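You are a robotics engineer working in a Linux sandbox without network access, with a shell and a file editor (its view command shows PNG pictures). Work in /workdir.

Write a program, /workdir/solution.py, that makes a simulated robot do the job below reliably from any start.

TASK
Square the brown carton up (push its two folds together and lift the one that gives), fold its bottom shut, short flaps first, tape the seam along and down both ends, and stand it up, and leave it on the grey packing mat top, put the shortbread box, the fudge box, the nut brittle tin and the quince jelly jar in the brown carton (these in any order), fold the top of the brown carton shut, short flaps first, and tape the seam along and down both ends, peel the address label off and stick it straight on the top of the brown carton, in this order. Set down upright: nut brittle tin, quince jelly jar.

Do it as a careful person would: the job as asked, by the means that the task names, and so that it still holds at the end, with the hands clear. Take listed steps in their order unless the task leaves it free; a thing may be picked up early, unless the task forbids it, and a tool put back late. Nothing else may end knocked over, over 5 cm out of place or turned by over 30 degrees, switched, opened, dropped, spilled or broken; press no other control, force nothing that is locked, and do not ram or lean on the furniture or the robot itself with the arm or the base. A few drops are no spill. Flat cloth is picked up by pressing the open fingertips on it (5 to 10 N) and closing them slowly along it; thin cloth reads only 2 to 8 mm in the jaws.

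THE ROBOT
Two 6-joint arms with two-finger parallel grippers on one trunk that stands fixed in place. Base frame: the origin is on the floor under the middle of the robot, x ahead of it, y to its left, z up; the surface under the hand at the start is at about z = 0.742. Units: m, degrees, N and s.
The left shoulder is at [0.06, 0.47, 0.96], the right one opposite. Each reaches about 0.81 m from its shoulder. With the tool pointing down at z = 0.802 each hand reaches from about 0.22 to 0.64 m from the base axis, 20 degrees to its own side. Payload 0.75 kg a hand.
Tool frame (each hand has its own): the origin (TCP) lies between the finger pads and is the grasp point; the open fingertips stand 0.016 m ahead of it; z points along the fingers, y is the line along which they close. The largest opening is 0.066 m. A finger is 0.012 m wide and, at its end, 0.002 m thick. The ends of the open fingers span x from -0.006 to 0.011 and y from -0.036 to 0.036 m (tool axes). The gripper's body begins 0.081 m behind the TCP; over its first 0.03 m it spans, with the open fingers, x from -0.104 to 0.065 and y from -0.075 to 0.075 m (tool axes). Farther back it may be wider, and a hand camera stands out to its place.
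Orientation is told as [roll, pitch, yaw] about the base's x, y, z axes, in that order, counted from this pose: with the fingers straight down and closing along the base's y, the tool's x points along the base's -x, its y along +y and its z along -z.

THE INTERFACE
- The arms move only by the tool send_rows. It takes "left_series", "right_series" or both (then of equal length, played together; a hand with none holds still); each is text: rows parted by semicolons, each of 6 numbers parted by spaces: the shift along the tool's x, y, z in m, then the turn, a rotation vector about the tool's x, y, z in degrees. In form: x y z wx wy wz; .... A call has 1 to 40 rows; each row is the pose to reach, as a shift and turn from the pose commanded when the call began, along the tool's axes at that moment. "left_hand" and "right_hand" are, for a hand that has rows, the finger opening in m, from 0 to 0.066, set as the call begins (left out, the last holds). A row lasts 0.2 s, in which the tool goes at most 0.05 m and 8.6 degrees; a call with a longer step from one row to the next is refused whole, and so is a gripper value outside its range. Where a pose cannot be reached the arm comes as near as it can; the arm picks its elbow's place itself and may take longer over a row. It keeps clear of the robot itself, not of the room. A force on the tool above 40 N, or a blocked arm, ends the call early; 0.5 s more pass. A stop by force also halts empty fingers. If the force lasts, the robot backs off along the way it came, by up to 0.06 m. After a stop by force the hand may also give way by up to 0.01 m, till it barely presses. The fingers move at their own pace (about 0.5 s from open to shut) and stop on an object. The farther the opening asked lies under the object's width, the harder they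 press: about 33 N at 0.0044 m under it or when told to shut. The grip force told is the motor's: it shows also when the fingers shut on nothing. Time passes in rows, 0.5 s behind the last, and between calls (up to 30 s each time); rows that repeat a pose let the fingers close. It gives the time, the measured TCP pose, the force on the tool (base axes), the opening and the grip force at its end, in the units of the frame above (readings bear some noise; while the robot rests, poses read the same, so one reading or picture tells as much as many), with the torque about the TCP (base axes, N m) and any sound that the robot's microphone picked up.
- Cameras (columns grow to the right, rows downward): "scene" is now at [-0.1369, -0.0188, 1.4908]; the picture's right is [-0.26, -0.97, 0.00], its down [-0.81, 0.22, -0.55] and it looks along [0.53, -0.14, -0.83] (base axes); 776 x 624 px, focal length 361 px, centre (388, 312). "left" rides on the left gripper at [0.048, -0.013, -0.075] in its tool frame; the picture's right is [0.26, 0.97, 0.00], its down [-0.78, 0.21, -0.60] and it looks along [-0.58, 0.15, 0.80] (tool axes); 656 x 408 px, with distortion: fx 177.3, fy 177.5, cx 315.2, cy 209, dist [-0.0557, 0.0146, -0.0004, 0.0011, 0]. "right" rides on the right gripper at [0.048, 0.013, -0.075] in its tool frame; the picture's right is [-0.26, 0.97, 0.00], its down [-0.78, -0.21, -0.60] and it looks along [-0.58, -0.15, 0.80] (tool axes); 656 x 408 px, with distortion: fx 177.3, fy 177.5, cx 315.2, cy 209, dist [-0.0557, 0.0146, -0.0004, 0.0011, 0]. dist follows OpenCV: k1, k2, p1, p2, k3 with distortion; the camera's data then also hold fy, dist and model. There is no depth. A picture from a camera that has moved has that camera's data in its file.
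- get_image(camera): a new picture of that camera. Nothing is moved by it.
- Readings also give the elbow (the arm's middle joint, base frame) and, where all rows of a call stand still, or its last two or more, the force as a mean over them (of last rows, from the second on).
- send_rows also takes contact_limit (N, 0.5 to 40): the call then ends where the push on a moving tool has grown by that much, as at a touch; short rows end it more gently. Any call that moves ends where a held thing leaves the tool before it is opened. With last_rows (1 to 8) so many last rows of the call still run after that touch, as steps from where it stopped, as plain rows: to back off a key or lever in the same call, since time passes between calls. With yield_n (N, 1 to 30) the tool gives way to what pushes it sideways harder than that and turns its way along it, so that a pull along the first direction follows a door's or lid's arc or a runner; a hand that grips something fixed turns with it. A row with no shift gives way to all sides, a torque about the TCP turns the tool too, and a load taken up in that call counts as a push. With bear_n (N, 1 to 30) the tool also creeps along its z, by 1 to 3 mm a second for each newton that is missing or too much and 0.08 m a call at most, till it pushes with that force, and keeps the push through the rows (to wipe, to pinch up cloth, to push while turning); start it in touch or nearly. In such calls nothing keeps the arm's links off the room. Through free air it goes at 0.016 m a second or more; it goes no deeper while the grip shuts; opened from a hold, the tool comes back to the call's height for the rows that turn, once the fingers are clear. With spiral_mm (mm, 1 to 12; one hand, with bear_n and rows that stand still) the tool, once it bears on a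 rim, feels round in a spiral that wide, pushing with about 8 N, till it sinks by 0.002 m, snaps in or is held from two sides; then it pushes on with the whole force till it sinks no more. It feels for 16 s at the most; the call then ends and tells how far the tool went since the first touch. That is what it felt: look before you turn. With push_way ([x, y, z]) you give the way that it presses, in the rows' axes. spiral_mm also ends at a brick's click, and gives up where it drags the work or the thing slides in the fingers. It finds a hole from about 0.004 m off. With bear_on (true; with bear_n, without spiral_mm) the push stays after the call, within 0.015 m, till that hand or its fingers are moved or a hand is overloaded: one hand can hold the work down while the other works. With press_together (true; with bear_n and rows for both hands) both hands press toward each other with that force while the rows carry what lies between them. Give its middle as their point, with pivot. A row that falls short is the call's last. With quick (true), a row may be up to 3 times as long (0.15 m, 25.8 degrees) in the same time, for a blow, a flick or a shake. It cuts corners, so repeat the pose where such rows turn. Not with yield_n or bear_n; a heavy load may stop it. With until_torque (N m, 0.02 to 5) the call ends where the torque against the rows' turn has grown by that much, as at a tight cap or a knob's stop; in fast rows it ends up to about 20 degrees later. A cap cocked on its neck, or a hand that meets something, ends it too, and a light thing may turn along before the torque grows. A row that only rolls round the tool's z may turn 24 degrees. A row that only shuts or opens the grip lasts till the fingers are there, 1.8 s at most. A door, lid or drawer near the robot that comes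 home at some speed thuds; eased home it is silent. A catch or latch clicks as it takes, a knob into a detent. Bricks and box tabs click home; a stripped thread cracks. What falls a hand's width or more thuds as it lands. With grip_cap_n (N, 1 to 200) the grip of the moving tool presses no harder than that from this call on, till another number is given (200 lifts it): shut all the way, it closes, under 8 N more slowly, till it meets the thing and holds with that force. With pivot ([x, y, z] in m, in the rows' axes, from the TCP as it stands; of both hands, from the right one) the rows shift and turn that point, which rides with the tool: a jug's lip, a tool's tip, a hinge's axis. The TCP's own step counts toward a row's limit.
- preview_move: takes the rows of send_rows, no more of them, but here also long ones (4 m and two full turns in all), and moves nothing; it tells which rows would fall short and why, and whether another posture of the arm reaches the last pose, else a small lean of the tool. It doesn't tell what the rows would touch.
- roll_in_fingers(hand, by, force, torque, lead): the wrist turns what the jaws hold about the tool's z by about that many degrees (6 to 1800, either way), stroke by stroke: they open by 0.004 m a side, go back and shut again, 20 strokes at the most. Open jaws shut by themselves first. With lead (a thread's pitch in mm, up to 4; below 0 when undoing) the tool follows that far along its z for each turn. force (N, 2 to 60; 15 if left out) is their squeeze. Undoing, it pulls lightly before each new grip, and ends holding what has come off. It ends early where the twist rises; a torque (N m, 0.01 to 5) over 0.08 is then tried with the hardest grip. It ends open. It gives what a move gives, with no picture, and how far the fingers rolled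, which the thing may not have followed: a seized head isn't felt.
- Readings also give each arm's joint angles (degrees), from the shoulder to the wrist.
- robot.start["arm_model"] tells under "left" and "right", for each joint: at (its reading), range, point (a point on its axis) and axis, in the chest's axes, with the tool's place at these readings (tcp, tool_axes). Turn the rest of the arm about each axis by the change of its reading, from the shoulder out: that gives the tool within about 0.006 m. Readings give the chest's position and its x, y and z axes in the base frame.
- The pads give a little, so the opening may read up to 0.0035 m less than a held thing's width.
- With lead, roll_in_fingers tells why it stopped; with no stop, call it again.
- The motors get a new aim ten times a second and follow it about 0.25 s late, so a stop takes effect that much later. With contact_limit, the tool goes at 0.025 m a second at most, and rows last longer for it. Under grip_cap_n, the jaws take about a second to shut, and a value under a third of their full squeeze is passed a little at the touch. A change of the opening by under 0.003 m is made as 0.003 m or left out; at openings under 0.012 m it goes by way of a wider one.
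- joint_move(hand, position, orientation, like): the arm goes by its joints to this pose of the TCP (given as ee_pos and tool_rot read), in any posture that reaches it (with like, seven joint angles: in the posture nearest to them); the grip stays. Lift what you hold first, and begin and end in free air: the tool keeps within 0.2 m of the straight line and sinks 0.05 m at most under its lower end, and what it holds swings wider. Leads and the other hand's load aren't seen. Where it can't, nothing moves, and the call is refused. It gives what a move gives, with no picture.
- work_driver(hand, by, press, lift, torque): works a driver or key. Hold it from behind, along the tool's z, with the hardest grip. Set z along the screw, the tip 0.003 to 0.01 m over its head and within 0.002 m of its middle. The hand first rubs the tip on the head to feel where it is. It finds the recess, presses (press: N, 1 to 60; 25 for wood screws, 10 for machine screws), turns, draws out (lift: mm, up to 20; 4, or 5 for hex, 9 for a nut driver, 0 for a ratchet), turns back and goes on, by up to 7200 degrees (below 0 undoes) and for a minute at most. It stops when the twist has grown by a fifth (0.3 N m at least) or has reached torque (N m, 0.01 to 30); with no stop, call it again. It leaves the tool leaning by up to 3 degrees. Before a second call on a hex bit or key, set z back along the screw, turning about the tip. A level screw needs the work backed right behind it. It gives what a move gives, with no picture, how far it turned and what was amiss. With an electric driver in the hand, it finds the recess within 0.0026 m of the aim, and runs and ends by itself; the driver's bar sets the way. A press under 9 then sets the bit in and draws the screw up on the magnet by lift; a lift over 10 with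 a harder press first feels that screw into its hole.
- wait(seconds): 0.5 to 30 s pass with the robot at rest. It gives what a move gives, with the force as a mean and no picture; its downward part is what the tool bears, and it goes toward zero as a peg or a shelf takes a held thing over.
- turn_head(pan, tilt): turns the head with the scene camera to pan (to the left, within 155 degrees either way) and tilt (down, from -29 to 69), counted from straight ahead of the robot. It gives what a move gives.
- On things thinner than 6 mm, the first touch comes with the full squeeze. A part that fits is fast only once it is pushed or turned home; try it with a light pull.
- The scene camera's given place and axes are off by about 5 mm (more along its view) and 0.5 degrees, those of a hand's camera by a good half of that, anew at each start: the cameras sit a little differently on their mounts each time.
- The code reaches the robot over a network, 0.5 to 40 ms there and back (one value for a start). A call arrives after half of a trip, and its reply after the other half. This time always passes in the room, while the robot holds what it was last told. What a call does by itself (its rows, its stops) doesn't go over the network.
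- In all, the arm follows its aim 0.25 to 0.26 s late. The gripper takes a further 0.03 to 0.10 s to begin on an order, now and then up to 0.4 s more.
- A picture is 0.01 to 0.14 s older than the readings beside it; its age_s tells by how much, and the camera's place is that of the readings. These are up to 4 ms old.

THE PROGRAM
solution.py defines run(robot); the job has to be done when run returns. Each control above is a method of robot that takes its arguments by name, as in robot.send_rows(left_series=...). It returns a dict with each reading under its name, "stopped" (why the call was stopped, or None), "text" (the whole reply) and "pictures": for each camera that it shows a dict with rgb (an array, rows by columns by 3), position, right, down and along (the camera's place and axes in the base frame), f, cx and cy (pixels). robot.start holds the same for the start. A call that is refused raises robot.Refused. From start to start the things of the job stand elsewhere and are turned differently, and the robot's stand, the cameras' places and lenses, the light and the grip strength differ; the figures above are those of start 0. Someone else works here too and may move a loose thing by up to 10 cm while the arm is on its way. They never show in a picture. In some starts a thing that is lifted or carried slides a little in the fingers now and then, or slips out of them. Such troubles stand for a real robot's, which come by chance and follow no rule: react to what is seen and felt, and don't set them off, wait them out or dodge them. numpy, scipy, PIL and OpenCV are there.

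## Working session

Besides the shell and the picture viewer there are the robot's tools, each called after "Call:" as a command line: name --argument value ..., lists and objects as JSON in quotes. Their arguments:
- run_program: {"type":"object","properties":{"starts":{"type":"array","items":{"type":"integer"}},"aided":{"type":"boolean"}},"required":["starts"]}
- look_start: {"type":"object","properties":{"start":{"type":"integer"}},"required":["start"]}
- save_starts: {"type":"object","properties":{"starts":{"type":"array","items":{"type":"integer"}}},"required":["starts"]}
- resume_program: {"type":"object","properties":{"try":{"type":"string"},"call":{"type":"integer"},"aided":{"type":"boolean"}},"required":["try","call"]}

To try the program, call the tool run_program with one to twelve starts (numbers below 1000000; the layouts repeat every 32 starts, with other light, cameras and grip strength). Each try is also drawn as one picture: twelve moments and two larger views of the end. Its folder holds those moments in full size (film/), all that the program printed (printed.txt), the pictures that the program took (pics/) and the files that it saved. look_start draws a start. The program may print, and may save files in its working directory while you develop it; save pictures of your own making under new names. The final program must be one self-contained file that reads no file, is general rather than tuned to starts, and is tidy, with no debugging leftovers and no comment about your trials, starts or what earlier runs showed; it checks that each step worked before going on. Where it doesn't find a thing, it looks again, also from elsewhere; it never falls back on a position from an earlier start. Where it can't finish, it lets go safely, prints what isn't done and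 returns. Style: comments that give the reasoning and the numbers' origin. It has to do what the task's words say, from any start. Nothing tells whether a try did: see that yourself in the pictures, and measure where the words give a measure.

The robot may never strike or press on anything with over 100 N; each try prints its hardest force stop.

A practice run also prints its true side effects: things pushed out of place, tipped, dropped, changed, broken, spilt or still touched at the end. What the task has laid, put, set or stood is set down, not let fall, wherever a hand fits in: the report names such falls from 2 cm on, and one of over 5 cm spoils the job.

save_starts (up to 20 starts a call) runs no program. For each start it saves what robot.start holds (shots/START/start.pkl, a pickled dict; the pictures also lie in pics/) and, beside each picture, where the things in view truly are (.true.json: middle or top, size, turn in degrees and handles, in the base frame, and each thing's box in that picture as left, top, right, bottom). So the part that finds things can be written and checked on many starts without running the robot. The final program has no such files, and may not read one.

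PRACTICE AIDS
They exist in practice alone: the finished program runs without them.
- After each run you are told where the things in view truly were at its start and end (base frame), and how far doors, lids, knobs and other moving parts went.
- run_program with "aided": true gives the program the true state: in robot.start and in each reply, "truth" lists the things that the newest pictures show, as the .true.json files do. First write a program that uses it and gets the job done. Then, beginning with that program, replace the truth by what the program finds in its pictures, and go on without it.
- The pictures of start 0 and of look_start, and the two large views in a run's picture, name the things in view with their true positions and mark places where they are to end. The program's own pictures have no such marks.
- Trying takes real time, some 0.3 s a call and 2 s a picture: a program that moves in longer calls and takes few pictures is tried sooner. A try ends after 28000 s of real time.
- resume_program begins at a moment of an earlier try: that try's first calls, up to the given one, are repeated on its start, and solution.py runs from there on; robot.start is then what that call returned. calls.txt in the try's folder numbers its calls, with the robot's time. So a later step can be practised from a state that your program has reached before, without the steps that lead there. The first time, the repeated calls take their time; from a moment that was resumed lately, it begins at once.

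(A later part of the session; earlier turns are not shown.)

```bash
cd /workdir; cat dev/base.py
```

```text
import math
import re
from collections import namedtuple
from copy import copy
from itertools import product

import cv2
import numpy as np
from scipy.optimize import least_squares, minimize
from scipy.spatial.distance import cdist
from scipy.spatial.transform import Rotation


# ---------------------------------------------------------------- geometry

def vec(*v):
    return np.array(v, float)


EX, EY, EZ = np.eye(3)
DOWN = np.diag([-1.0, 1.0, -1.0])  # the tool's axes at roll = pitch = yaw = 0


def unit(v):
    return np.asarray(v, float) / np.linalg.norm(v)


def cos(deg):
    return math.cos(math.radians(deg))


def sin(deg):
    return math.sin(math.radians(deg))


def wrap(deg, period=360.0):
    return (deg + period / 2) % period - period / 2


def rx(deg):
    c, s = cos(deg), sin(deg)
    return np.array([[1, 0, 0], [0, c, -s], [0, s, c]])


def ry(deg):
    c, s = cos(deg), sin(deg)
    return np.array([[c, 0, s], [0, 1, 0], [-s, 0, c]])


def rz(deg):
    c, s = cos(deg), sin(deg)
    return np.array([[c, -s, 0], [s, c, 0], [0, 0, 1]])


def turn(rotvec):
    return Rotation.from_rotvec(rotvec, degrees=True).as_matrix()


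def turn_between(Ra, Rb):
    """Rotation vector (degrees, in Ra's axes) that takes Ra to Rb."""
    return Rotation.from_matrix(Ra.T @ Rb).as_rotvec(degrees=True)


def from_rpy(rpy):
    return rz(rpy[2]) @ ry(rpy[1]) @ rx(rpy[0]) @ DOWN


def to_rpy(R):
    return Rotation.from_matrix(R @ DOWN).as_euler("xyz", degrees=True)


def heading(v):
    return math.degrees(math.atan2(v[1], v[0]))


def aim(azimuth, tilt, roll=0.0):
    """Tool axes with the fingers leaning `tilt` out of the vertical toward `azimuth`.

    At roll 0 the jaws close level and the tall camera bracket (tool -x) is on the upper side.
    """
    return rz(azimuth) @ ry(-tilt) @ DOWN @ rz(roll)


def flat(azimuth):
    return vec(cos(azimuth), sin(azimuth), 0)


def tool(pointing, closing, bracket):
    """Tool axes from the fingers' direction, the jaws' line and the side for the tall bracket."""
    z = unit(pointing)
    x = unit(np.cross(closing, z))
    x = -x if x @ bracket > 0 else x
    return np.column_stack([x, np.cross(z, x), z])


def fingertip(y=0.0):
    """The end of a finger that stands `y` beside the tool's middle, in tool axes."""
    return vec(0.002, y, 0.016)


def edgewise(azimuth, tilt, side):
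    """As aim(), with one finger under the other and the bracket to the left (side 1) or right."""
    return aim(azimuth, tilt, -90 * side)


def lower_tip(R, opening):
    return fingertip(-np.sign(R[2, 1]) * (opening / 2 + 0.002))


def put(point, R, part):
    """TCP pose that puts `part` (a point in tool axes) at `point`."""
    return np.asarray(point, float) - R @ part, R


def relative(frame, pose):
    return frame[1].T @ (pose[0] - frame[0]), frame[1].T @ pose[1]


def placed(frame, pose):
    return frame[0] + frame[1] @ pose[0], frame[1] @ pose[1]


def nudged(pose, by):
    """A pose shifted (m) and turned (degrees) along its own axes by six numbers."""
    return placed(pose, (by[:3], turn(by[3:])))


# ---------------------------------------------------------------- arm model
# Link lengths and joint ranges are those of robot.start["arm_model"].

HANDS = ("left", "right")
SHOULDER = {"left": vec(0.06, 0.47, 0.96), "right": vec(0.06, -0.47, 0.96)}
SENSE = {"left": vec(-1, 1, 1, -1, 1, -1), "right": np.ones(6)}
UPPER_ARM, FOREARM, WRIST_TO_TCP = math.hypot(0.3, 0.06), 0.3, 0.2
ELBOW_KINK = math.degrees(math.atan2(0.06, 0.3))
JOINT_LOW, JOINT_HIGH = vec(-165, -100, 20, -165, -100, -165), vec(165, 70, 170, 165, 122, 165)


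def links(hand, q):
    """Elbow, wrist and TCP positions and the tool's axes at the joint angles q."""
    q = q * SENSE[hand]
    elbow = SHOULDER[hand] + (rz(q[0]) @ ry(q[1] + ELBOW_KINK))[:, 2] * UPPER_ARM
    R = rz(q[0]) @ ry(q[1] + q[2])
    wrist = elbow + R[:, 2] * FOREARM
    R = R @ rz(q[3]) @ ry(q[4]) @ rz(q[5])
    return elbow, wrist, wrist + R[:, 2] * WRIST_TO_TCP, R


def solve_joints(hand, p, R, near=None):
    """Joint angles for a TCP pose, in the posture nearest to `near`; out of reach, the arm is stretched toward it."""
    d = p - R[:, 2] * WRIST_TO_TCP - SHOULDER[hand]
    c = min(1.0, (d @ d - UPPER_ARM ** 2 - FOREARM ** 2) / (2 * UPPER_ARM * FOREARM))
    bend = math.acos(c)
    lean = math.atan2(math.hypot(d[0], d[1]), d[2])
    lean -= math.atan2(FOREARM * math.sin(bend), UPPER_ARM + FOREARM * c)
    arm = [heading(d), math.degrees(lean) - ELBOW_KINK, math.degrees(bend) + ELBOW_KINK]
    W = (rz(arm[0]) @ ry(arm[1] + arm[2])).T @ R
    pitch = math.degrees(math.acos(min(1.0, max(-1.0, W[2, 2]))))
    both = [vec(*arm, heading(s * W[:, 2]), s * pitch, heading([-s * W[2, 0], s * W[2, 1]])) * SENSE[hand]
            for s in (1, -1)]
    if near is None:
        return both[0]
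    return min((near + wrap(q - near) for q in both), key=lambda q: np.abs(q - near).sum())


def joint_margin(q):
    return min((q - JOINT_LOW).min(), (JOINT_HIGH - q).min())


def overreach(hand, p, R):
    """How far (m) a pose lies beyond the stretched arm."""
    return np.linalg.norm(p - R[:, 2] * WRIST_TO_TCP - SHOULDER[hand]) - UPPER_ARM - FOREARM


def shoulder_load(hand, q):
    """The moment of the arm's own weight about the shoulder, in the gripper's weights times metres."""
    elbow, wrist, _, R = links(hand, q)
    return (1.6 * wrist + 0.1 * R[:, 2] + 1.2 * elbow - 2.8 * SHOULDER[hand]) @ flat(q[0] * SENSE[hand][0])


def joint_lag(hand, q, way):
    """How far (degrees) each joint rests from its command after it has moved `way` (-1 to 1).

    A soft joint sags with the weight that it bears and trails by its friction, which grows
    with that weight too. The factors are a least-squares fit to free moves of these arms.
    """
    elbow, wrist, _, R = links(hand, q)
    a = q * SENSE[hand]
    pitch_axis = (rz(a[0]) @ ry(a[1] + a[2]) @ rz(a[3]))[:, 1]
    shoulder, moment = shoulder_load(hand, q), np.cross(EZ, 0.1 * R[:, 2])
    roll, pitch = moment @ unit(wrist - elbow) * SENSE[hand][3], moment @ pitch_axis
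    sag = vec(0, 0.16 + 0.9 * shoulder, 0.53, 5.5 * roll, 2.9 * pitch - 0.07, 0.05)
    friction = vec(0.1, 0.22 + 0.62 * abs(shoulder), 0.5, 0.12 + 2.2 * abs(roll), 0.24, 0.16)
    return sag - friction * way


STIFFNESS = vec(86, 530, 454, 21, 74, 21)  # N m a radian, from how far the joints give under a push


def joint_give(hand, q, force, point):
    """How far (degrees) the joints' command must lead for `point` to push with `force`."""
    elbow, wrist, _, R = links(hand, q)
    a = q * SENSE[hand]
    forearm = rz(a[0]) @ ry(a[1] + a[2])
    axes = np.array([EZ, forearm[:, 1], forearm[:, 1], forearm[:, 2], (forearm @ rz(a[3]))[:, 1], R[:, 2]])
    levers = point - np.array([SHOULDER[hand], SHOULDER[hand], elbow, wrist, wrist, wrist])
    return np.degrees((np.cross(levers, force) * axes).sum(axis=1) / STIFFNESS) * SENSE[hand]


# ---------------------------------------------------------------- choosing routes

TABLE, MAT = 0.740, 0.741
PLATE_EDGE, PLATE_TOP = 0.18, 0.83  # the robot's own base plate
# Outline of the gripper in tool axes: its rail, the hand camera, the tall bracket, the fingers' roots.
GRIPPER = np.array(
    [(x, y, z) for z in (-0.081, -0.111) for x in (-0.018, 0.018) for y in np.linspace(-0.075, 0.075, 7)]
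    + [(x, y, z) for y in (-0.025, 0.025) for x, z in
       ((0.065, -0.075), (0.065, -0.1), (0.04, -0.075), (-0.045, -0.115), (-0.075, -0.112), (-0.104, -0.102), (-0.112, -0.13))])


def outline(p, R):
    return p + GRIPPER @ R.T


def outside(*beyond):
    """Distance from a solid, given how far a point lies beyond each of its sides."""
    beyond = np.array(beyond)
    return np.linalg.norm(np.maximum(beyond, 0), axis=0) + np.minimum(beyond.max(axis=0), 0)


# An obstacle is a function that gives the distance of points from it.
def table(points):
    return np.minimum(points[:, 2] - TABLE, outside(points[:, 0] - PLATE_EDGE, points[:, 2] - PLATE_TOP))


def other_hand(*poses):
    cloud = np.vstack([outline(*pose) for pose in poses])
    return lambda points: cdist(points, cloud).min(axis=1) - 0.025


def clearance(poses, obstacles):
    """Room (m) around the gripper and around the wrist's motors, a ball of 0.06."""
    points = np.vstack([outline(*pose) for pose in poses])
    wrists = np.array([p - R[:, 2] * WRIST_TO_TCP for p, R in poses])
    return min(min(solid(points).min(), solid(wrists).min() - 0.06) for solid in (table, *obstacles))


def fingers(opening):
    """Their outline: wedges that widen by 17 degrees outward and by 13 and 24 to their sides."""
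    return np.array([(x, side * (opening / 2 + 0.003 + 0.3 * back), 0.016 - back) for back in np.arange(0, 0.08, 0.015)
                     for x in (-0.006 - 0.23 * back, 0.002, 0.011 + 0.44 * back) for side in (1, -1)])


def finger_room(poses, opening, obstacles):
    wedges = fingers(opening)
    points = np.vstack([p + wedges @ R.T for p, R in poses])
    return min((solid(points).min() for solid in obstacles), default=1)


def rate_route(hand, poses, obstacles=(), least=-180.0, untouched=()):
    """How much room a route leaves (degrees in the joints, mm around the gripper), and its first posture.

    The fingers may go near the obstacles, since they work on them, but not near what is to stay `untouched`.
    """
    best = (least, None)
    poses = [pose[:2] for pose in poses]
    if any(overreach(hand, *pose) > 0 for pose in poses):
        return best
    poses = poses[:1] + [pose for a, b in zip(poses, poses[1:]) for pose in between(a, b, steps_between(a, b, 0.05, 12))]
    room = 1000 * min(clearance(poses, obstacles), finger_room(poses, 0.06, untouched))
    q = solve_joints(hand, *poses[0])
    for first in (q, wrap(q * vec(1, 1, 1, 1, -1, 1) + vec(0, 0, 0, 180, 0, 180))):
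        margin, last = room, first
        for pose in poses:
            q = solve_joints(hand, *pose, last)
            # Near its straight posture the wrist would have to whirl round: no more than 35 degrees a step.
            margin = min(margin, joint_margin(q), 35 - np.abs(q - last).max(), abs(q[4]) - 4 if q[4] * last[4] > 0 else -2.5)
            if margin <= best[0]:
                break
            last = q
        else:
            best = (margin, first)
    return best


Plan = namedtuple("Plan", "route posture option room")


def choose(hand, route, options, obstacles=(), enough=10, least=-3, untouched=()):
    """The plan for the first option whose route leaves enough room, else for the roomiest."""
    best = (-180.0, None, None)
    for option in options:
        margin, q = rate_route(hand, route(*option), obstacles, best[0], untouched)
        if margin > best[0]:
            best = (margin, option, q)
        if margin >= enough:
            break
    note("choose", hand, route.__name__, best, route, obstacles)
    if best[0] < least:
        raise NoWay("the %s hand has no way to %s" % (hand, route.__name__.replace("_", " ")))
    return Plan(route(*best[1]), best[2], best[1], best[0])


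# ---------------------------------------------------------------- moving

NO_PUSH = np.zeros((2, 3))


def pushing(pose, force, part=fingertip()):
    """A pose at which `part` of the tool pushes with `force` (N, base axes)."""
    return pose[0], pose[1], np.array([pose[1].T @ force, part])


class Stuck(Exception):
    """A step did not work."""


class NoWay(Stuck):
    """There is no route for a step, so nothing has moved."""


class Arm:
    """What is wanted of one arm (goal) and what the robot was last told (command)."""

    def __init__(self, hand):
        self.hand = hand
        self.goal = self.command = self.q = None
        self.push = NO_PUSH
        self.way = np.zeros(6)    # the way in which each joint last moved
        self.trim = np.zeros(3)   # what the lag model misses at this place
        self.error = np.zeros(9)  # true minus read: six joint angles and the shoulder's place

    def truly(self, pose, q):
        """The true pose of something on the hand, from its read pose and the read joints."""
        p, R = placed(links(self.hand, q + self.error[:6])[2:], relative(links(self.hand, q)[2:], pose))
        return p + self.error[6:], R

    def joints_for(self, p, R, near):
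        return solve_joints(self.hand, p - self.error[6:], R, near) - self.error[:6]

    def row(self, p, R, push=NO_PUSH):
        """Take the next goal; return the command that brings the soft arm there.

        With `push` (a force and a point, in tool axes) it also leans on what it touches there.
        """
        q = self.joints_for(p + self.trim, R, self.q)
        if joint_margin(q) < -12 or overreach(self.hand, p, R) > 0.02:
            raise Stuck("the %s hand cannot reach %s %s" % (self.hand, np.round(p, 3), q.round()))
        q = q.clip(np.minimum(JOINT_LOW, self.q), np.maximum(JOINT_HIGH, self.q))
        self.goal, self.push = (p, R), push
        self.way = np.clip(self.way + (q - self.q) / 0.15, -1, 1)
        self.q = q
        lead = joint_give(self.hand, q, R @ push[0], p + R @ push[1]) - joint_lag(self.hand, q, self.way)
        return links(self.hand, (q + lead).clip(JOINT_LOW + 0.3, JOINT_HIGH - 0.3))[2:]


class Body:
    """Both arms, and what is known of the table. Poses are (position, axes); None keeps what is there."""

    def __init__(self, robot):
        self.robot = robot
        self.now = robot.start
        self.arm = {hand: Arm(hand) for hand in HANDS}
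        self.holding = None  # the thing that a hand carries, as it stood before
        self.mount = {camera: np.zeros(6) for camera in ("scene", *HANDS)}  # each camera's error of place and aim
        self.mat = None  # the mat's x, y and turn
        self.carton = None
        self.expected = None  # the carton as the step in hand will leave it
        self.things = {}  # what else stands on the table, by name
        self.packed = {}  # the goods in the carton, and the slot of each
        self.gun_home = None
        self.pinch = None  # how the left hand holds the label, from the peeling till it lies on the lid
        self.label_laid = False
        self.mishaps = 0  # since the last progress
        self.take_over(HANDS)

    def around(self, *but):
        """All obstacles except the carton and the things named. The instruction card stands 0.33 beyond the mat's middle."""
        def card(points):
            return outside(self.mat[0] + 0.31 - points[:, 0], points[:, 2] - 1.0)
        return [card] + [thing for name, thing in self.things.items() if name not in but]

    def choose(self, hand, route, options, also=(), **limits):
        return choose(hand, route, options, [*self.around(), *also], untouched=self.around(), **limits)

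    def take_over(self, hands):
        """After a stop the robot holds the measured pose: go on from there."""
        for hand in hands:
            arm = self.arm[hand]
            arm.q, arm.way, arm.trim = self.joints(hand), np.zeros(6), np.zeros(3)
            arm.command = arm.row(*self.pose(hand))

    def pose(self, hand):
        read = vec(*self.now[hand + "_ee_pos"]), from_rpy(self.now[hand + "_tool_rot"])
        return self.arm[hand].truly(read, self.joints(hand))

    def goal(self, hand):
        return self.arm[hand].goal

    def joints(self, hand):
        return np.delete(self.now[hand + "_joint angles"], 2)

    def where(self, hand, part):
        p, R = self.pose(hand)
        return p + R @ part

    def lag(self, hand):
        """Measured minus wanted position: what the hand touches pushes it this way."""
        return self.pose(hand)[0] - self.goal(hand)[0]

    def opening(self, hand):
        return self.now[hand + "_opening"]

    def send(self, goals, jaws, options, stumbles=3):
        """Play equally long lists of goals; False if a touch that was asked for ended them."""
        rows, source = {hand: [] for hand in goals}, []
        last = {hand: self.arm[hand].command for hand in goals}
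        for index, poses in enumerate(zip(*goals.values())):
            new = {hand: self.arm[hand].row(*pose) for hand, pose in zip(goals, poses)}
            parts = max(steps_between(last[hand], new[hand], 0.048, 8.3) for hand in goals)
            for hand in goals:
                rows[hand] += between(last[hand], new[hand], parts)
            source += [index] * parts
            last = new
        for first in range(0, len(source), 40):
            call = {hand + "_hand": float(width) for hand, width in jaws.items()}
            for hand in goals:
                p0, R0 = self.arm[hand].command
                chunk = rows[hand][first:first + 40]
                call[hand + "_series"] = ";".join(
                    " ".join("%.6f" % v for v in (*(R0.T @ (p - p0)), *turn_between(R0, R))) for p, R in chunk)
                self.arm[hand].command = chunk[-1]
            self.now = self.robot.send_rows(**call, **options)
            # A row that falls a little short, or a thing that only brushed both fingers, is no reason to give up.
            stumble = re.search(r"out of reach.*?row (\d+)", self.now["text"])
            if not self.holding and "left the tool" in (self.now["stopped"] or ""):
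                stumble = re.search(r"row (\d+)", self.now["stopped"])
            if stumble or self.now["stopped"]:
                self.take_over(goals)
                if not stumble:
                    if "contact_limit" in options and "left the tool" not in self.now["stopped"]:
                        return False
                    raise Stuck(self.now["stopped"])
                if not stumbles:
                    raise Stuck("a move keeps falling short")
                reached = source[min(first + int(stumble[1]), len(source) - 1)]
                return self.send({hand: goals[hand][reached:] for hand in goals}, jaws, options, stumbles - 1)
        return True

    def move_both(self, waypoints, jaws=None, step=0.035, swing=6.5, **options):
        """Straight lines through waypoints ({hand: pose}), the hands in step with each other."""
        jaws = jaws or {}
        at = {hand: self.goal(hand) for hand in HANDS if hand in jaws or any(hand in w for w in waypoints)}
        goals = {hand: [] for hand in at}
        for waypoint in waypoints:
            to = {}
            for hand, (p0, R0) in at.items():
                p, R = waypoint.get(hand, (None, None))[:2]
                to[hand] = (p0 if p is None else np.asarray(p, float), R0 if R is None else R)
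            pushes = {hand: (waypoint[hand][2:] or (NO_PUSH,))[0] if hand in waypoint else self.arm[hand].push for hand in at}
            parts = max(max(steps_between(at[hand], to[hand], step, swing),
                            math.ceil(np.linalg.norm(pushes[hand][0] - self.arm[hand].push[0]) / 2)) for hand in at)
            for hand in at:
                ramp = np.linspace(self.arm[hand].push, pushes[hand], parts + 1)[1:]
                goals[hand] += [(*pose, push) for pose, push in zip(between(at[hand], to[hand], parts), ramp)]
                self.arm[hand].push = pushes[hand]
            at = to
        return self.send(goals, jaws, options)

    def move(self, hand, *poses, jaws=None, **options):
        return self.move_both([{hand: pose} for pose in poses], None if jaws is None else {hand: jaws}, **options)

    def shift(self, hand, by, **options):
        return self.move(hand, (self.goal(hand)[0] + by, None), **options)

    def grip(self, hand, width, **options):
        return self.move(hand, (None, None), (None, None), jaws=width, **options)

    def settle(self, *hands, within=0.0015):
        """In free air: trim away the last millimetres between reading and goal."""
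        for _ in range(3):
            off = [hand for hand in hands if np.linalg.norm(self.lag(hand)) > within]
            if not off:
                return
            for hand in off:
                self.arm[hand].trim = np.clip(self.arm[hand].trim - 0.8 * self.lag(hand), -0.022, 0.022)
            self.move_both([{hand: (None, None) for hand in off}])

    def jump(self, hand, p, R, like=None):
        """Go by the joints. This also makes the robot's command exactly known again."""
        arm = self.arm[hand]
        q = arm.joints_for(p, R, arm.q if like is None else like)
        if joint_margin(q) < -12 or overreach(hand, p, R) > 0.02:
            raise Stuck("the %s hand cannot reach %s %s" % (hand, np.round(p, 3), q.round()))
        solids = [table, other_hand(*[self.goal(other) for other in HANDS if other != hand])]
        solids += [*self.around(), self.carton] if self.carton else []
        shape = np.vstack([fingers(self.opening(hand)), GRIPPER, 0.06 * np.vstack([np.eye(3), -np.eye(3)]) - WRIST_TO_TCP * EZ])

        def sweep(way):
            return [arm.truly(links(hand, at)[2:], at) for a, b in zip([arm.q] + way, way) for at in np.linspace(a, b, 25)]

        def shortfall(way):
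            """A way should leave 30 mm of room; near its ends it may be as tight as they are."""
            points = np.array([p + shape @ R.T for p, R in sweep(way)])
            room = np.min([solid(points.reshape(-1, 3)).reshape(points.shape[:2]).min(axis=1) for solid in solids], axis=0)
            ends = [room[end] + np.linalg.norm(points[:, 0] - points[end, 0], axis=1) / 5 for end in (0, -1)]
            return (np.minimum(np.minimum(*ends) - 0.006, 0.03) - room).clip(0).max()

        # Where the direct way sweeps close to something, or is refused, go by way of postures with the wrist raised.
        ways = [[q]] + [[np.maximum(at - vec(0, back, back / 3, 0, 0, 0), JOINT_LOW) for at in stops] + [q]
                        for stops in ([(arm.q + q) / 2], [arm.q, q]) for back in (10, 25, 40)]
        ways.sort(key=shortfall)
        note('jump', hand, len(ways[0]), shortfall([q]), shortfall(ways[0]))
        if not any(all(self.by_joints(hand, posture) for posture in way) for way in ways[:3]):
            arm.trim = np.zeros(3)
            self.move(hand, *sweep(min(ways, key=shortfall)))
            self.take_over([hand])
            self.move(hand, (p, R))

    def begin(self, hand, plan):
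        self.jump(hand, *plan.route[0][:2], like=plan.posture)

    def by_joints(self, hand, q):
        p, R = links(hand, q)[2:]
        try:
            self.now = self.robot.joint_move(hand=hand, position=p.tolist(), orientation=to_rpy(R).tolist(),
                                             like=np.insert(q, 2, 0.0).tolist())
        except self.robot.Refused as e:
            note("refused", hand, self.arm[hand].q.round(), q.round(), str(e)[:300])
            return False
        arm = self.arm[hand]
        arm.goal, arm.command = arm.truly((p, R), q), (p, R)
        arm.q, arm.way, arm.trim, arm.push = q, np.zeros(6), np.zeros(3), NO_PUSH
        if self.now["stopped"]:
            self.take_over([hand])
            if self.holding or "left the tool" not in self.now["stopped"]:
                raise Stuck(self.now["stopped"])
        return not self.now["stopped"]

    def force(self, hand):
        return vec(*self.now[hand + "_wrist_force"])

    def press(self, hand, way, most, give=0.009):
        """Creep along `way` until the hand stays `give` behind or bears 18 N; False if nothing is met.

        Friction alone leaves a hand up to 5 mm behind and shows as up to 12 N, so less proves nothing.
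        """
        for _ in range(math.ceil(most / 0.004)):
            self.shift(hand, 0.004 * way)
            if -self.lag(hand) @ way > give or -self.force(hand) @ way > 18:
                return True
        return False

    def glide(self, hand, by, step=0.005):
        """Move level in short steps, trimming the height after each: good to about a millimetre."""
        parts = math.ceil(np.linalg.norm(by) / step)
        for part in range(parts):
            self.shift(hand, by / parts)
            note('glide', np.round(self.lag(hand) * 1000, 1))
            if part:
                self.arm[hand].trim = self.arm[hand].trim - 0.6 * self.lag(hand)[2] * EZ

    def wait(self, seconds):
        self.now = self.robot.wait(seconds=seconds)

    def picture(self, camera):
        return self.robot.get_image(camera=camera)["pictures"][camera]


def steps_between(a, b, step, swing):
    return max(1, math.ceil(max(np.linalg.norm(b[0] - a[0]) / step,
                                np.linalg.norm(turn_between(a[1], b[1])) / swing)))


def between(a, b, parts):
    w = turn_between(a[1], b[1])
    return [(a[0] + (b[0] - a[0]) * t, a[1] @ turn(w * t)) for t in np.arange(1, parts + 1) / parts]
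```

```bash
cd /workdir; cat dev/dbg.py; cat lg; cat dev/carton.py
```

```text
import time, pickle, os, glob, json, traceback
np.set_printoptions(precision=4, suppress=True, linewidth=200)
_log = open('log.txt', 'w', buffering=1)
def log(*a): print(*[(np.round(x, 4) if isinstance(x, (np.ndarray, float)) else x) for x in a], file=_log)
def why(hand, poses, obstacles, q):
    poses = [p[:2] for p in poses]
    poses = poses[:1] + [pose for a, b in zip(poses, poses[1:]) for pose in between(a, b, steps_between(a, b, 0.05, 12))]; L = []
    for k, pose in enumerate(poses):
        n = solve_joints(hand, *pose, q)
        m = np.minimum(n - JOINT_LOW, JOINT_HIGH - n); L += [(m.min(), 'q%d' % (m.argmin() + 1), k), (35 - np.abs(n - q).max(), 'step', k), (abs(n[4]) - 4 if n[4] * q[4] > 0 else -2.5, 'singular', k)]; q = n
        for j, o in enumerate((table, *obstacles)):
            d = o(outline(*pose)); L += [(1000 * d.min(), 'obst%d pt%s' % (j, GRIPPER[d.argmin()].round(2)), k), (1000 * (o((pose[0] - pose[1][:, 2] * 0.2)[None])[0] - 0.06), 'wrist obst%d' % j, k)]
    L += [(1000 * finger_room(poses, 0.06, [o]), 'finger ' + o.name, 0) for o in obstacles if isinstance(o, Thing)]
    v = min(L); return '<- %s at %d/%d' % (v[1], v[2], len(poses))
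QUIET = {'transfer'}; TRUTH = {'n': 0}; FAKE = bool(os.environ.get('FAKE')); PLANNING = [0]; OFFSET = [0]; SPY = []; T0 = time.time()
def call_no(): return OFFSET[0] + SPY[0].n
def ints(v): return '[' + ' '.join('%.0f' % (x + 1e-3) for x in np.ravel(v)) + ']'
def brief(c): return 'c%s yaw%.0f zt%.0f sk%.0f f%s' % (ints(1000 * c.centre), c.yaw, math.degrees(math.acos(np.clip(c.R[2, 2], -1, 1))), c.skew, ints(c.flaps))
def off(b): return np.r_[b.mat[:2] - true_mat()[:2], 0]
def keep(kind, b, view, *data):
    os.makedirs('views', exist_ok=True)
    pickle.dump(dict(kind=kind, png=cv2.imencode('.png', np.uint8(view.rgb[:, :, ::-1]))[1], free=np.packbits(view.free > 0), pose=view.pose, focal=view.focal, middle=view.middle,
                     mat=b.mat, off=off(b), data=freeze(data), truth={k: v for k, v in TRUTH.items() if k == 'n' or v['n'] == TRUTH['n']}, carton=freeze(b.carton)),
                open('views/%04d_%s.pkl' % (call_no(), kind), 'wb'))
def true_thing(k):
    x = TRUTH.get({'tape gun': 'red tape gun'}.get(k, k))
    if k == 'label feeder': x = TRUTH.get('address label'); return x and Feeder(k, *(vec(*x['centre']) + .026 * flat(x['yaw'] + 90))[:2], x['yaw'] + 90)
    if k == 'tape gun': return x and Gun(k, *(vec(*x['centre']) + rz(x['yaw']) @ vec(.0375, .009, 0))[:2], x['yaw'])
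    return x and Thing(k, *x['centre'][:2], x['yaw'])
def terr(b, t):
    x = true_thing(t.name); return 'err%s' % ints(np.r_[1000 * (t.foot - x.foot - off(b))[:2], 0 if len(t.yaws()) == 1 else wrap(t.yaw - x.yaw, 180)]) if x else ''
def note(*a):
    k = a[0]
    if k == 'choose':
        if a[2] not in QUIET and not PLANNING[0]: log(a[1][0], a[2], 'room %.0f' % a[3][0], a[3][1] and [x for x in a[3][1] if not isinstance(x, Thing)], None if a[3][2] is None else ints(a[3][2]), why(a[1], a[4](*a[3][1]), a[5], a[3][2]) if a[3][2] is not None and a[3][0] < 3 else '')
    elif k == 'calibration': log('mat', a[2], 'scene', a[3], 'kept', len(a[5]), 'of', len(a[1][3]), *['\n%s %s' % (h, a[4][h].round(3)) for h in HANDS])
    elif k == 'glide': print(a[1][2], end=' ', file=_log)
    elif k == 'jump':
        if a[2] > 1 or a[4] > 0: log('jump', a[1], a[2], '%.3f %.3f' % a[3:])
    elif k in ('shot', 'adjust'): pass
    elif k == 'place': log('PLACE', 'room %.0f' % a[4][0], a[4][1] and 'nr %d %s' % (a[3].index(a[4][1]), brief(a[4][1])))
    elif k == 'carton':
        b, view, guesses, c, shown = a[1:]; t = true_box() if len(TRUTH) > 1 else None; e = ''
        if t: t = like(t, c); e = 'err%s f%s' % (ints(np.r_[1000 * (c.centre - t.centre - off(b)), turn_between(t.R, c.R) @ t.R[2], c.skew - t.skew]), ints((c.flaps - t.flaps)[:4]))
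        log('#%d SEE' % call_no(), brief(c), 'shown %.2f' % shown, e); keep(k, b, view, guesses, c, shown, t)
    elif k in ('thing', 'recheck'):
        b, view, t, score = a[1:]; log('#%d' % call_no(), k, t.name, ints(np.r_[1000 * t.foot[:2], t.yaw]), 'score %.2f' % score, terr(b, t)); keep(k + '_' + t.name[:3], b, view, t, score)
    elif k == 'tape':
        b, view, cam, c, bare = a[1:]; log('#%d TAPE' % call_no(), cam, ''.join('.' if any(np.allclose(p[0], q[0]) for q in bare) else '#' for p in tape_spots(c))); keep('tape_' + cam, b, view, c)
    elif k == 'white': log('#%d white' % call_no(), a[3]); keep(k, a[1], a[2])
    elif k == 'hold':
        b, view, hold, match = a[1:]; HOLD[:] = hold, match, true_hold(b, hold); keep(k, b, view, *HOLD)
    elif k == 'station':
        b, c, hold, st = a[1:]; top, seam = c.lid(); o = []
        for h in HOLD[0], HOLD[2]:
            if h:
                g = placed(b.pose('right'), relative(h, (np.zeros(3), np.eye(3)))); r = g[0] + g[1] @ ROLLER - top
                o += [ints([1000 * r @ seam, 1000 * r @ np.cross(seam, EZ), 1000 * r[2], math.degrees(math.atan2(-g[1][2, 0], -g[1][:, 0] @ seam)), math.degrees(g[1][2, 2])])]
        log('#%d st' % call_no(), ints(vec(*st) * (1000, 1000, 1, 1, 1)), *o, 'm%.2f' % HOLD[1], 'F' + ints(b.force('right')), ' '.join(HEARD)); HEARD.clear()
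    else: log(*a)
HOLD = [None, 0, None]; HEARD = []
def true_hold(b, hold):
    g = TRUTH.get('red tape gun')
    if not g or g['n'] != TRUTH['n']: return None
    prior = placed(b.pose('right'), relative(hold, (np.zeros(3), np.eye(3)))); c, h = vec(*g['centre']) + off(b), vec(*g['handles'][0]) + off(b)
    def res(w):
        R = turn(w) @ prior[1]
        return np.r_[1000 * (R @ vec(0.0938, 0.0169, 0) - (c - h)), wrap(heading(R[:, 0]) - g['yaw']) * math.hypot(*R[:2, 0]), math.degrees(math.acos(np.clip(R[2, 2], -1, 1))) - g['tilt'], 0.05 * w]
    R = turn(least_squares(res, np.zeros(3)).x) @ prior[1]
    return relative((c + R @ vec(0.0375, 0.009, 0), R), b.pose('right'))
class Spy:
    def __init__(s, r): s.r = r; s.start = r.start; s.Refused = r.Refused; s.n = 0; s.note(r.start); SPY.append(s)
    def note(s, rep):
        t = rep.get('truth') or []
        if isinstance(t, dict): t = t['things']
        for x in t: TRUTH[x['name']] = dict(x, n=s.n)
        TRUTH['n'] = s.n
    def __getattr__(s, name):
        def f(**k):
            rep = getattr(s.r, name)(**k); s.n += 1; s.note(rep)
            if rep.get('stopped'): log('STOP', call_no(), rep['stopped'][:110])
            for l in rep['text'].split('\n'):
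                if l.startswith('heard: ') and ('rip' in l or 'snap' in l): HEARD.append(l[7:])
                elif l and l != 'taken' and 'joints allow' not in l and 'stops so far' not in l and not l.startswith(('stopped in', 'time_s', 'left_', 'right_', 'chest', 'head pan')): log('TEXT', call_no(), l[:160])
            return rep
        return f
def snap(b, name, *cams):
    for cam in () if FAKE or b.mat is None else cams: keep(name + '_' + cam, b, look(b, cam))
    if HEARD: log('heard', *HEARD); HEARD.clear()
SIDES = ('front', 'right', 'back', 'left'); LAST = [None]
def true_box(T=None):
    """carton frame: x A->B, y front->back, z toward the BOTTOM end"""
    T = T or TRUTH; n = T['n']; pts = []; skew = LAST[0].skew if LAST[0] else 2.0; flaps = LAST[0].flaps.copy() if LAST[0] else np.zeros(8)
    fresh = {k: x for k, x in T.items() if k != 'n' and x['n'] == n}
    for i, s in enumerate(SIDES):
        x = fresh.get('brown carton %s wall' % s)
        if x: skew = 180 - x['now'] if s == 'back' else x['now']
    m = Carton((0, 0, 0), np.eye(3), skew)
    for i, s in enumerate(SIDES):
        x = fresh.get('brown carton %s wall' % s if i else 'brown carton')
        if x: pts.append((m.wall(i)[0] + 0.002 * m.wall(i)[2], x['centre']))
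        for j, e in ((i, 'bottom'), (i + 4, 'top')):
            x = fresh.get('brown carton %s %s flap' % (s, e))
            if x:
                flaps[j] = x['now']; h, d, _ = m.flap(j, x['now']); pts += [(h, x['pivot']), (h + d * 0.0375, x['centre']), (h + m.wall(i)[1] * (0.1 if j > 3 else -0.1), vec(*x['pivot']) + 0.1 * vec(*x['axis']))]
    if len(pts) < 3: return LAST[0]
    a, c = (np.array(v, float) for v in zip(*pts)); R = Rotation.align_vectors(c - c.mean(0), a - a.mean(0))[0].as_matrix()
    LAST[0] = Carton(c.mean(0) - R @ a.mean(0), R, skew, flaps); return LAST[0]
def flipped(c):
    return Carton(c.centre, c.R @ rx(180), 180 - c.skew, c.flaps[[6, 5, 4, 7, 2, 1, 0, 3]])
def half_turned(c):
    return Carton(c.centre, c.R @ rz(180), c.skew, c.flaps[[2, 3, 0, 1, 6, 7, 4, 5]])
def like(c, prior):
    return max((c, flipped(c), half_turned(c), half_turned(flipped(c))), key=lambda k: np.trace(k.R.T @ prior.R))
def show(b, tag='', thing=None):
    if FAKE: return
    o = []; c = true_box() if len(TRUTH) > 1 else None
    if c and not thing: o.append(brief(like(c, b.carton)))
    x = TRUTH.get(getattr(thing, 'name', thing))
    if x and x['n'] == TRUTH['n']: o.append('%s y%.0f t%s' % (ints(1000 * vec(*x['centre'])), x['yaw'], x.get('tilt')))
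    log('#%d' % call_no(), tag, *o, '|', *['%s e%s F%s w%.0f' % (h[0], ints(b.lag(h) * 1000), ints(b.force(h)), 1000 * b.opening(h)) for h in HANDS if np.linalg.norm(b.goal(h)[0] - PARK[h][0]) > 0.02])
def start_no():
    return int(os.environ.get('FAKE') or os.getcwd().split('start')[-1].split('_')[0])
_static = {}
def static():
    if not _static: _static.update({t['name']: t for f in sorted(glob.glob('/workdir/shots/%d/pics/*.true.json' % (start_no() % 32))) for t in json.load(open(f))['things']})
    return _static
def true_mat(): return vec(*static()['grey packing mat top']['top'])
def freeze(v):
    if isinstance(v, (Carton, Thing, Arm)): return ('@', type(v).__name__, dict(vars(v)))
    if isinstance(v, dict): return {k: freeze(x) for k, x in v.items()}
    if isinstance(v, (list, tuple)): return type(v)(freeze(x) for x in v)
    return v
def thaw(v):
    if isinstance(v, tuple) and len(v) == 3 and isinstance(v[0], str) and v[0] == '@': o = object.__new__(globals()[v[1]]); vars(o).update(v[2]); return o
    if isinstance(v, dict): return {k: thaw(x) for k, x in v.items()}
    if isinstance(v, (list, tuple)): return type(v)(thaw(x) for x in v)
    return v
#!/bin/bash
# ./lg start [from-pattern] [lines] [cols]: the newest run's log of a start
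cd /workdir; r=$(ls -d runs/*_start$1 | tail -1); echo "== $r"; sed -n "/${2:-.}/,\$p" $r/log.txt | head -${3:-60} | sed -E 's/([^0-9])0\./\1./g; s/\[ +/[/g; s/ +\]/]/g; s/ +/ /g' | cut -c1-${4:-190}


# ---------------------------------------------------------------- the carton

LONG, SHORT, FLAP, BOARD, SLOT = 0.22, 0.15, 0.075, 0.004, 0.002
HINGE = (0.051, 0.047)  # long and short flaps hinge this far from the walls' middle


CUBE = np.array(list(product((-1, 1), repeat=3)))


def vertices(middles, axes, halves):
    """The eight corners of each of some blocks."""
    return middles[:, None] + (CUBE * halves[:, None]) @ axes.transpose(0, 2, 1)


class Carton:
    """Where the carton is and how it is folded.

    Its x runs along a long wall and its z toward the end that is being worked on. Walls 0 to 3
    go round z, the long ones first and third; `skew` is the angle inside corner 0. Flap angles
    (0 straight, 90 shut) are listed for the +z end, then for the other end. `strips` counts the
    strips of tape on the +z end.
    """

    def __init__(self, centre, R, skew=90.0, flaps=np.zeros(8), strips=0):
        self.centre, self.R, self.skew, self.flaps, self.strips = vec(*centre), R, skew, vec(*flaps), strips

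    def but(self, **changes):
        return Carton(**{**vars(self), **changes})

    @property
    def yaw(self):
        return heading(self.R[:, 0])

    @property
    def upright(self):
        return self.R[2, 2] > 0.9

    def corner(self, i):
        along, across = ((-1, -1), (1, -1), (1, 1), (-1, 1))[i % 4]
        return self.centre + self.R @ (along * LONG * EX + across * SHORT * flat(self.skew)) / 2

    def wall(self, i):
        """Middle of the wall's inner face, its direction and its outward normal."""
        a, b = self.corner(i), self.corner(i + 1)
        return (a + b) / 2, unit(b - a), np.cross(unit(b - a), self.R[:, 2])

    def flap(self, i, angle=None):
        """Middle of the hinge, the way from there to the free edge, and the outer face's normal."""
        middle, _, out = self.wall(i)
        end = self.R[:, 2] * (1 if i < 4 else -1)
        angle = self.flaps[i] if angle is None else angle
        return (middle + end * HINGE[i % 2] + out * BOARD / 2,
                end * cos(angle) - out * sin(angle), out * cos(angle) + end * sin(angle))

    def boards(self):
        """Middles, axes and half sizes of the four walls and the eight flaps."""
        along = np.array([EX, flat(self.skew), -EX, -flat(self.skew)] * 3)
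        out = along[:, [1, 0, 2]] * (1, -1, 0)
        end = np.repeat([EZ, EZ, -EZ], 4, axis=0)
        angle = np.radians(np.r_[np.zeros(4), self.flaps])[:, None]
        way, normal = end * np.cos(angle) - out * np.sin(angle), out * np.cos(angle) + end * np.sin(angle)
        length, hinge = np.tile((LONG, SHORT), 6), np.tile(HINGE, 6)
        middles = (out * BOARD - np.roll(along * length[:, None], -1, axis=0)) / 2
        middles[4:] += (end * hinge[:, None] + way * FLAP / 2)[4:]
        halves = np.column_stack([length / 2, hinge, np.full(12, BOARD / 2)])
        halves[4:, 0] -= SLOT
        halves[4:, 1] = FLAP / 2
        return self.centre + middles @ self.R.T, self.R @ np.stack([along, way, normal], axis=2), halves

    def lowest(self):
        return vertices(*self.boards())[..., 2].min()

    def grounded(self):
        return self.but(centre=self.centre + (MAT - self.lowest()) * EZ)

    def folded(self, angle, *which):
        return self.but(flaps=[angle if i in which else now for i, now in enumerate(self.flaps)])

    def moved(self, x, y, yaw):
        """The carton elsewhere; a half turn makes no odds to it, so it turns the short way."""
        return self.but(centre=(x, y, self.centre[2]), R=rz(wrap(yaw - self.yaw, 180)) @ self.R)

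    def from_other_end(self):
        """The same carton, with its z toward the other end."""
        return Carton(self.centre, self.R @ rx(180), 180 - self.skew, self.flaps[[6, 5, 4, 7, 2, 1, 0, 3]])

    def is_near(self, other, distance, angle):
        return np.linalg.norm(self.centre - other.centre) < distance and np.linalg.norm(turn_between(self.R, other.R)) < angle

    def lid(self):
        """The middle of the shut end's outside, and the way along its seam toward the robot."""
        return self.centre + (HINGE[0] + BOARD / 2) * EZ, self.R[:, 0] * -np.sign(self.R[0, 0])

    def side_of(self, flaps, hand):
        """Which of these flaps faces this hand's side."""
        return max(flaps, key=lambda i: self.wall(i)[2] @ (EY if hand == "left" else -EY))

    def __call__(self, points):
        """The carton as an obstacle."""
        return np.min([outside(*(np.abs((points - middle) @ axes) - half).T)
                       for middle, axes, half in zip(*self.boards())], axis=0)


def lying(x, y, yaw, skew):
    """The carton on a long wall, x along `yaw` and its z to the right of that."""
    return Carton((x, y, MAT + BOARD + SHORT * sin(skew) / 2), rz(yaw) @ rx(90), skew)


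def on_end(x, y, yaw, skew=90.0, legs=FLAP):
    """The carton with its z up, standing on its lower flaps' edges or (legs=0) on a shut end."""
    return Carton((x, y, MAT + max(legs, BOARD / 2) + HINGE[0]), rz(yaw), skew, [0] * 4 + [0 if legs else 90] * 4)
```

```bash
cd /workdir; for s in 72 79 88 66 78 83 65 71 82 87 93 91; do r=$(ls -d runs/*_start$s | tail -1); echo "== $s"; grep -E "^l pin_the|ledge|unpinned|held" $r/log.txt | head -5 | sed -E 's/^[-0-9. ]+mat/mat/' | cut -c1-170; done
```

```text
== 72
l pin_the_ledge room 6 [0, 48] [74 38 73 -52 47 -10] 
mat 0.7398 ledge 0.0027
#136 held 132 of 132 c[553 -106 799] yaw-117 zt90 sk134 f[-0 0 0 0 0 0 0 0] | l e[-1 -1 3] F[-3 3 16] w0 r e[4 -2 1] F[-3 -2 2] w60
#141 unpinned c[481 -140 820] yaw-119 zt89 sk84 f[0 0 0 0 1 0 0 0] | l e[1 -1 1] F[3 -9 -5] w16 r e[2 -0 3] F[1 0 -3] w60
== 79
l pin_the_ledge room 2 [-20, 45] [71 40 69 -31 33 -45] <- obst4 pt[ 0.02 -0.08 -0.08] at 4/6
mat 0.74 ledge 0.0026
#110 held 126 of 126 c[539 -177 806] yaw-120 zt90 sk126 f[-0 0 0 0 0 0 0 0] | l e[1 1 3] F[-2 4 13] w0 r e[4 -1 2] F[-3 -3 2] w60
#115 unpinned c[506 -230 817] yaw-121 zt90 sk75 f[-0 0 0 0 0 0 0 0] | l e[-1 -0 -2] F[1 -5 -5] w16 r e[4 -1 2] F[1 -1 -2] w60
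l pin_the_ledge room 1 [-28, 48] [72 42 67 149 -29 131] <- q2 at 5/6
== 88
l pin_the_ledge room 2 [-28, 52] [70 41 70 -40 23 -41] <- q2 at 5/6
mat 0.7436 ledge 0.0066
mat 0.7436 ledge 0.0065
mat 0.7436 ledge -0.0002
mat 0.7436 ledge 0.0071
== 66
l pin_the_ledge room 14 [0, 48] [69 27 93 -58 34 -8] 
mat 0.74 ledge 0.0029
#111 held 132 of 132 c[562 -79 800] yaw-124 zt90 sk133 f[-0 0 0 -1 0 0 0 0] | l e[4 -2 2] F[-2 3 15] w0 r e[2 -1 1] F[-3 -4 2] w60
#116 unpinned c[484 -100 820] yaw-125 zt90 sk84 f[1 0 0 -1 1 0 0 0] | l e[2 1 0] F[3 -6 -5] w16 r e[2 -1 1] F[1 0 -3] w60
== 78
l pin_the_ledge room 14 [0, 48] [59 21 103 -63 26 -7] 
mat 0.7385 ledge 0.0031
#176 held 135 of 135 c[604 6 799] yaw-113 zt90 sk134 f[-0 0 0 -0 -1 0 0 0] | l e[1 -1 3] F[-3 3 13] w0 r e[3 -2 0] F[-3 -4 3] w60
#181 unpinned c[582 -46 820] yaw-113 zt90 sk87 f[-0 0 0 -0 -1 0 0 0] | l e[1 -2 2] F[4 -5 -5] w16 r e[2 -1 5] F[1 0 -4] w60
STOP 262 stopped in row 2 (right hand): the held thing left the tool; the commanded pose is now the measured one
== 83
l pin_the_ledge room 12 [0, 48] [73 33 83 -55 44 -5] 
mat 0.7395 ledge 0.0031
#111 held 135 of 135 c[543 -76 798] yaw-117 zt90 sk135 f[-0 0 0 0 0 0 0 0] | l e[-1 -1 3] F[-2 3 15] w0 r e[5 -2 1] F[-3 -3 4] w60
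#116 unpinned c[473 -105 820] yaw-118 zt89 sk86 f[1 0 0 0 0 0 0 0] | l e[1 1 1] F[2 -7 -5] w16 r e[1 -1 3] F[1 -2 -3] w60
== 65
l pin_the_ledge room 10 [-10, 48] [74 34 80 -53 39 -13] 
mat 0.7363 ledge 0.005
#129 held 129 of 129 c[521 -113 803] yaw-116 zt90 sk130 f[-0 0 0 -0 0 0 0 0] | l e[1 -2 4] F[-3 4 15] w0 r e[3 -1 2] F[-3 -2 3] w60
#134 unpinned c[450 -145 818] yaw-117 zt90 sk78 f[1 0 0 -0 1 0 0 0] | l e[2 1 1] F[2 -8 -6] w16 r e[1 0 3] F[-0 1 -1] w60
== 71
l pin_the_ledge room 6 [0, 48] [64 25 97 -59 28 -11] 
mat 0.7395 ledge 0.003
#119 held 135 of 135 c[576 -56 798] yaw-120 zt90 sk135 f[0 0 0 -1 0 0 0 0] | l e[1 -2 3] F[-2 2 11] w0 r e[4 -3 1] F[-7 -6 4] w60
#124 unpinned c[503 -81 820] yaw-121 zt89 sk86 f[1 0 0 0 1 0 0 1] | l e[1 -2 2] F[3 -6 -5] w16 r e[1 -1 3] F[1 1 -3] w60
== 82
l pin_the_ledge room 6 [0, 48] [63 35 78 -45 30 -29] 
mat 0.7407 ledge 0.003
l pin_the_ledge room 8 [-10, 48] [62 35 79 -40 26 -38] 
mat 0.7407 ledge 0.0032
#164 held 135 of 135 c[609 -110 799] yaw-125 zt91 sk135 f[1 0 0 -1 0 0 -0 0] | l e[1 -0 3] F[-2 2 12] w0 r e[2 -1 2] F[-6 -3 4] w60
== 87
l pin_the_ledge room 8 [-10, 45] [72 21 102 -56 34 -7] 
mat 0.7393 ledge 0.0041
#114 held 135 of 135 c[527 -18 798] yaw-113 zt90 sk135 f[-0 0 0 0 0 0 0 0] | l e[5 -3 4] F[0 3 16] w0 r e[3 -3 2] F[-8 -9 7] w60
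#119 unpinned c[453 -49 820] yaw-115 zt90 sk86 f[1 0 0 0 1 0 0 0] | l e[1 -1 1] F[2 -5 -5] w16 r e[-1 -1 1] F[1 1 -3] w60
STOP 185 stopped in row 2 (right hand): the held thing left the tool; the commanded pose is now the measured one
== 93
l pin_the_ledge room 7 [-28, 48] [70 38 74 -38 28 -40] 
mat 0.7396 ledge 0.0026
#156 held 135 of 135 c[550 -135 798] yaw-113 zt90 sk135 f[-0 0 0 -1 0 0 0 0] | l e[-0 -2 3] F[-1 2 12] w0 r e[4 -2 1] F[-5 -4 4] w59
#161 unpinned c[528 -185 820] yaw-113 zt90 sk88 f[-0 0 0 -1 0 0 0 0] | l e[-0 1 -1] F[1 -7 -6] w16 r e[1 0 4] F[1 0 -3] w60
STOP 621 stopped in row 6 (right hand): the held thing left the tool; the commanded pose is now the measured one
== 91
l pin_the_ledge room 13 [0, 48] [71 30 87 -56 39 -8] 
mat 0.7412 ledge 0.0029
#142 held 135 of 135 c[552 -73 798] yaw-112 zt90 sk135 f[-0 0 0 0 0 0 0 0] | l e[0 -1 3] F[-1 3 14] w0 r e[5 -2 4] F[-7 -6 5] w60
#147 unpinned c[484 -107 821] yaw-114 zt89 sk86 f[1 0 0 0 1 0 0 0] | l e[1 1 3] F[4 -6 -6] w16 r e[1 -2 4] F[2 -2 -2] w60
```

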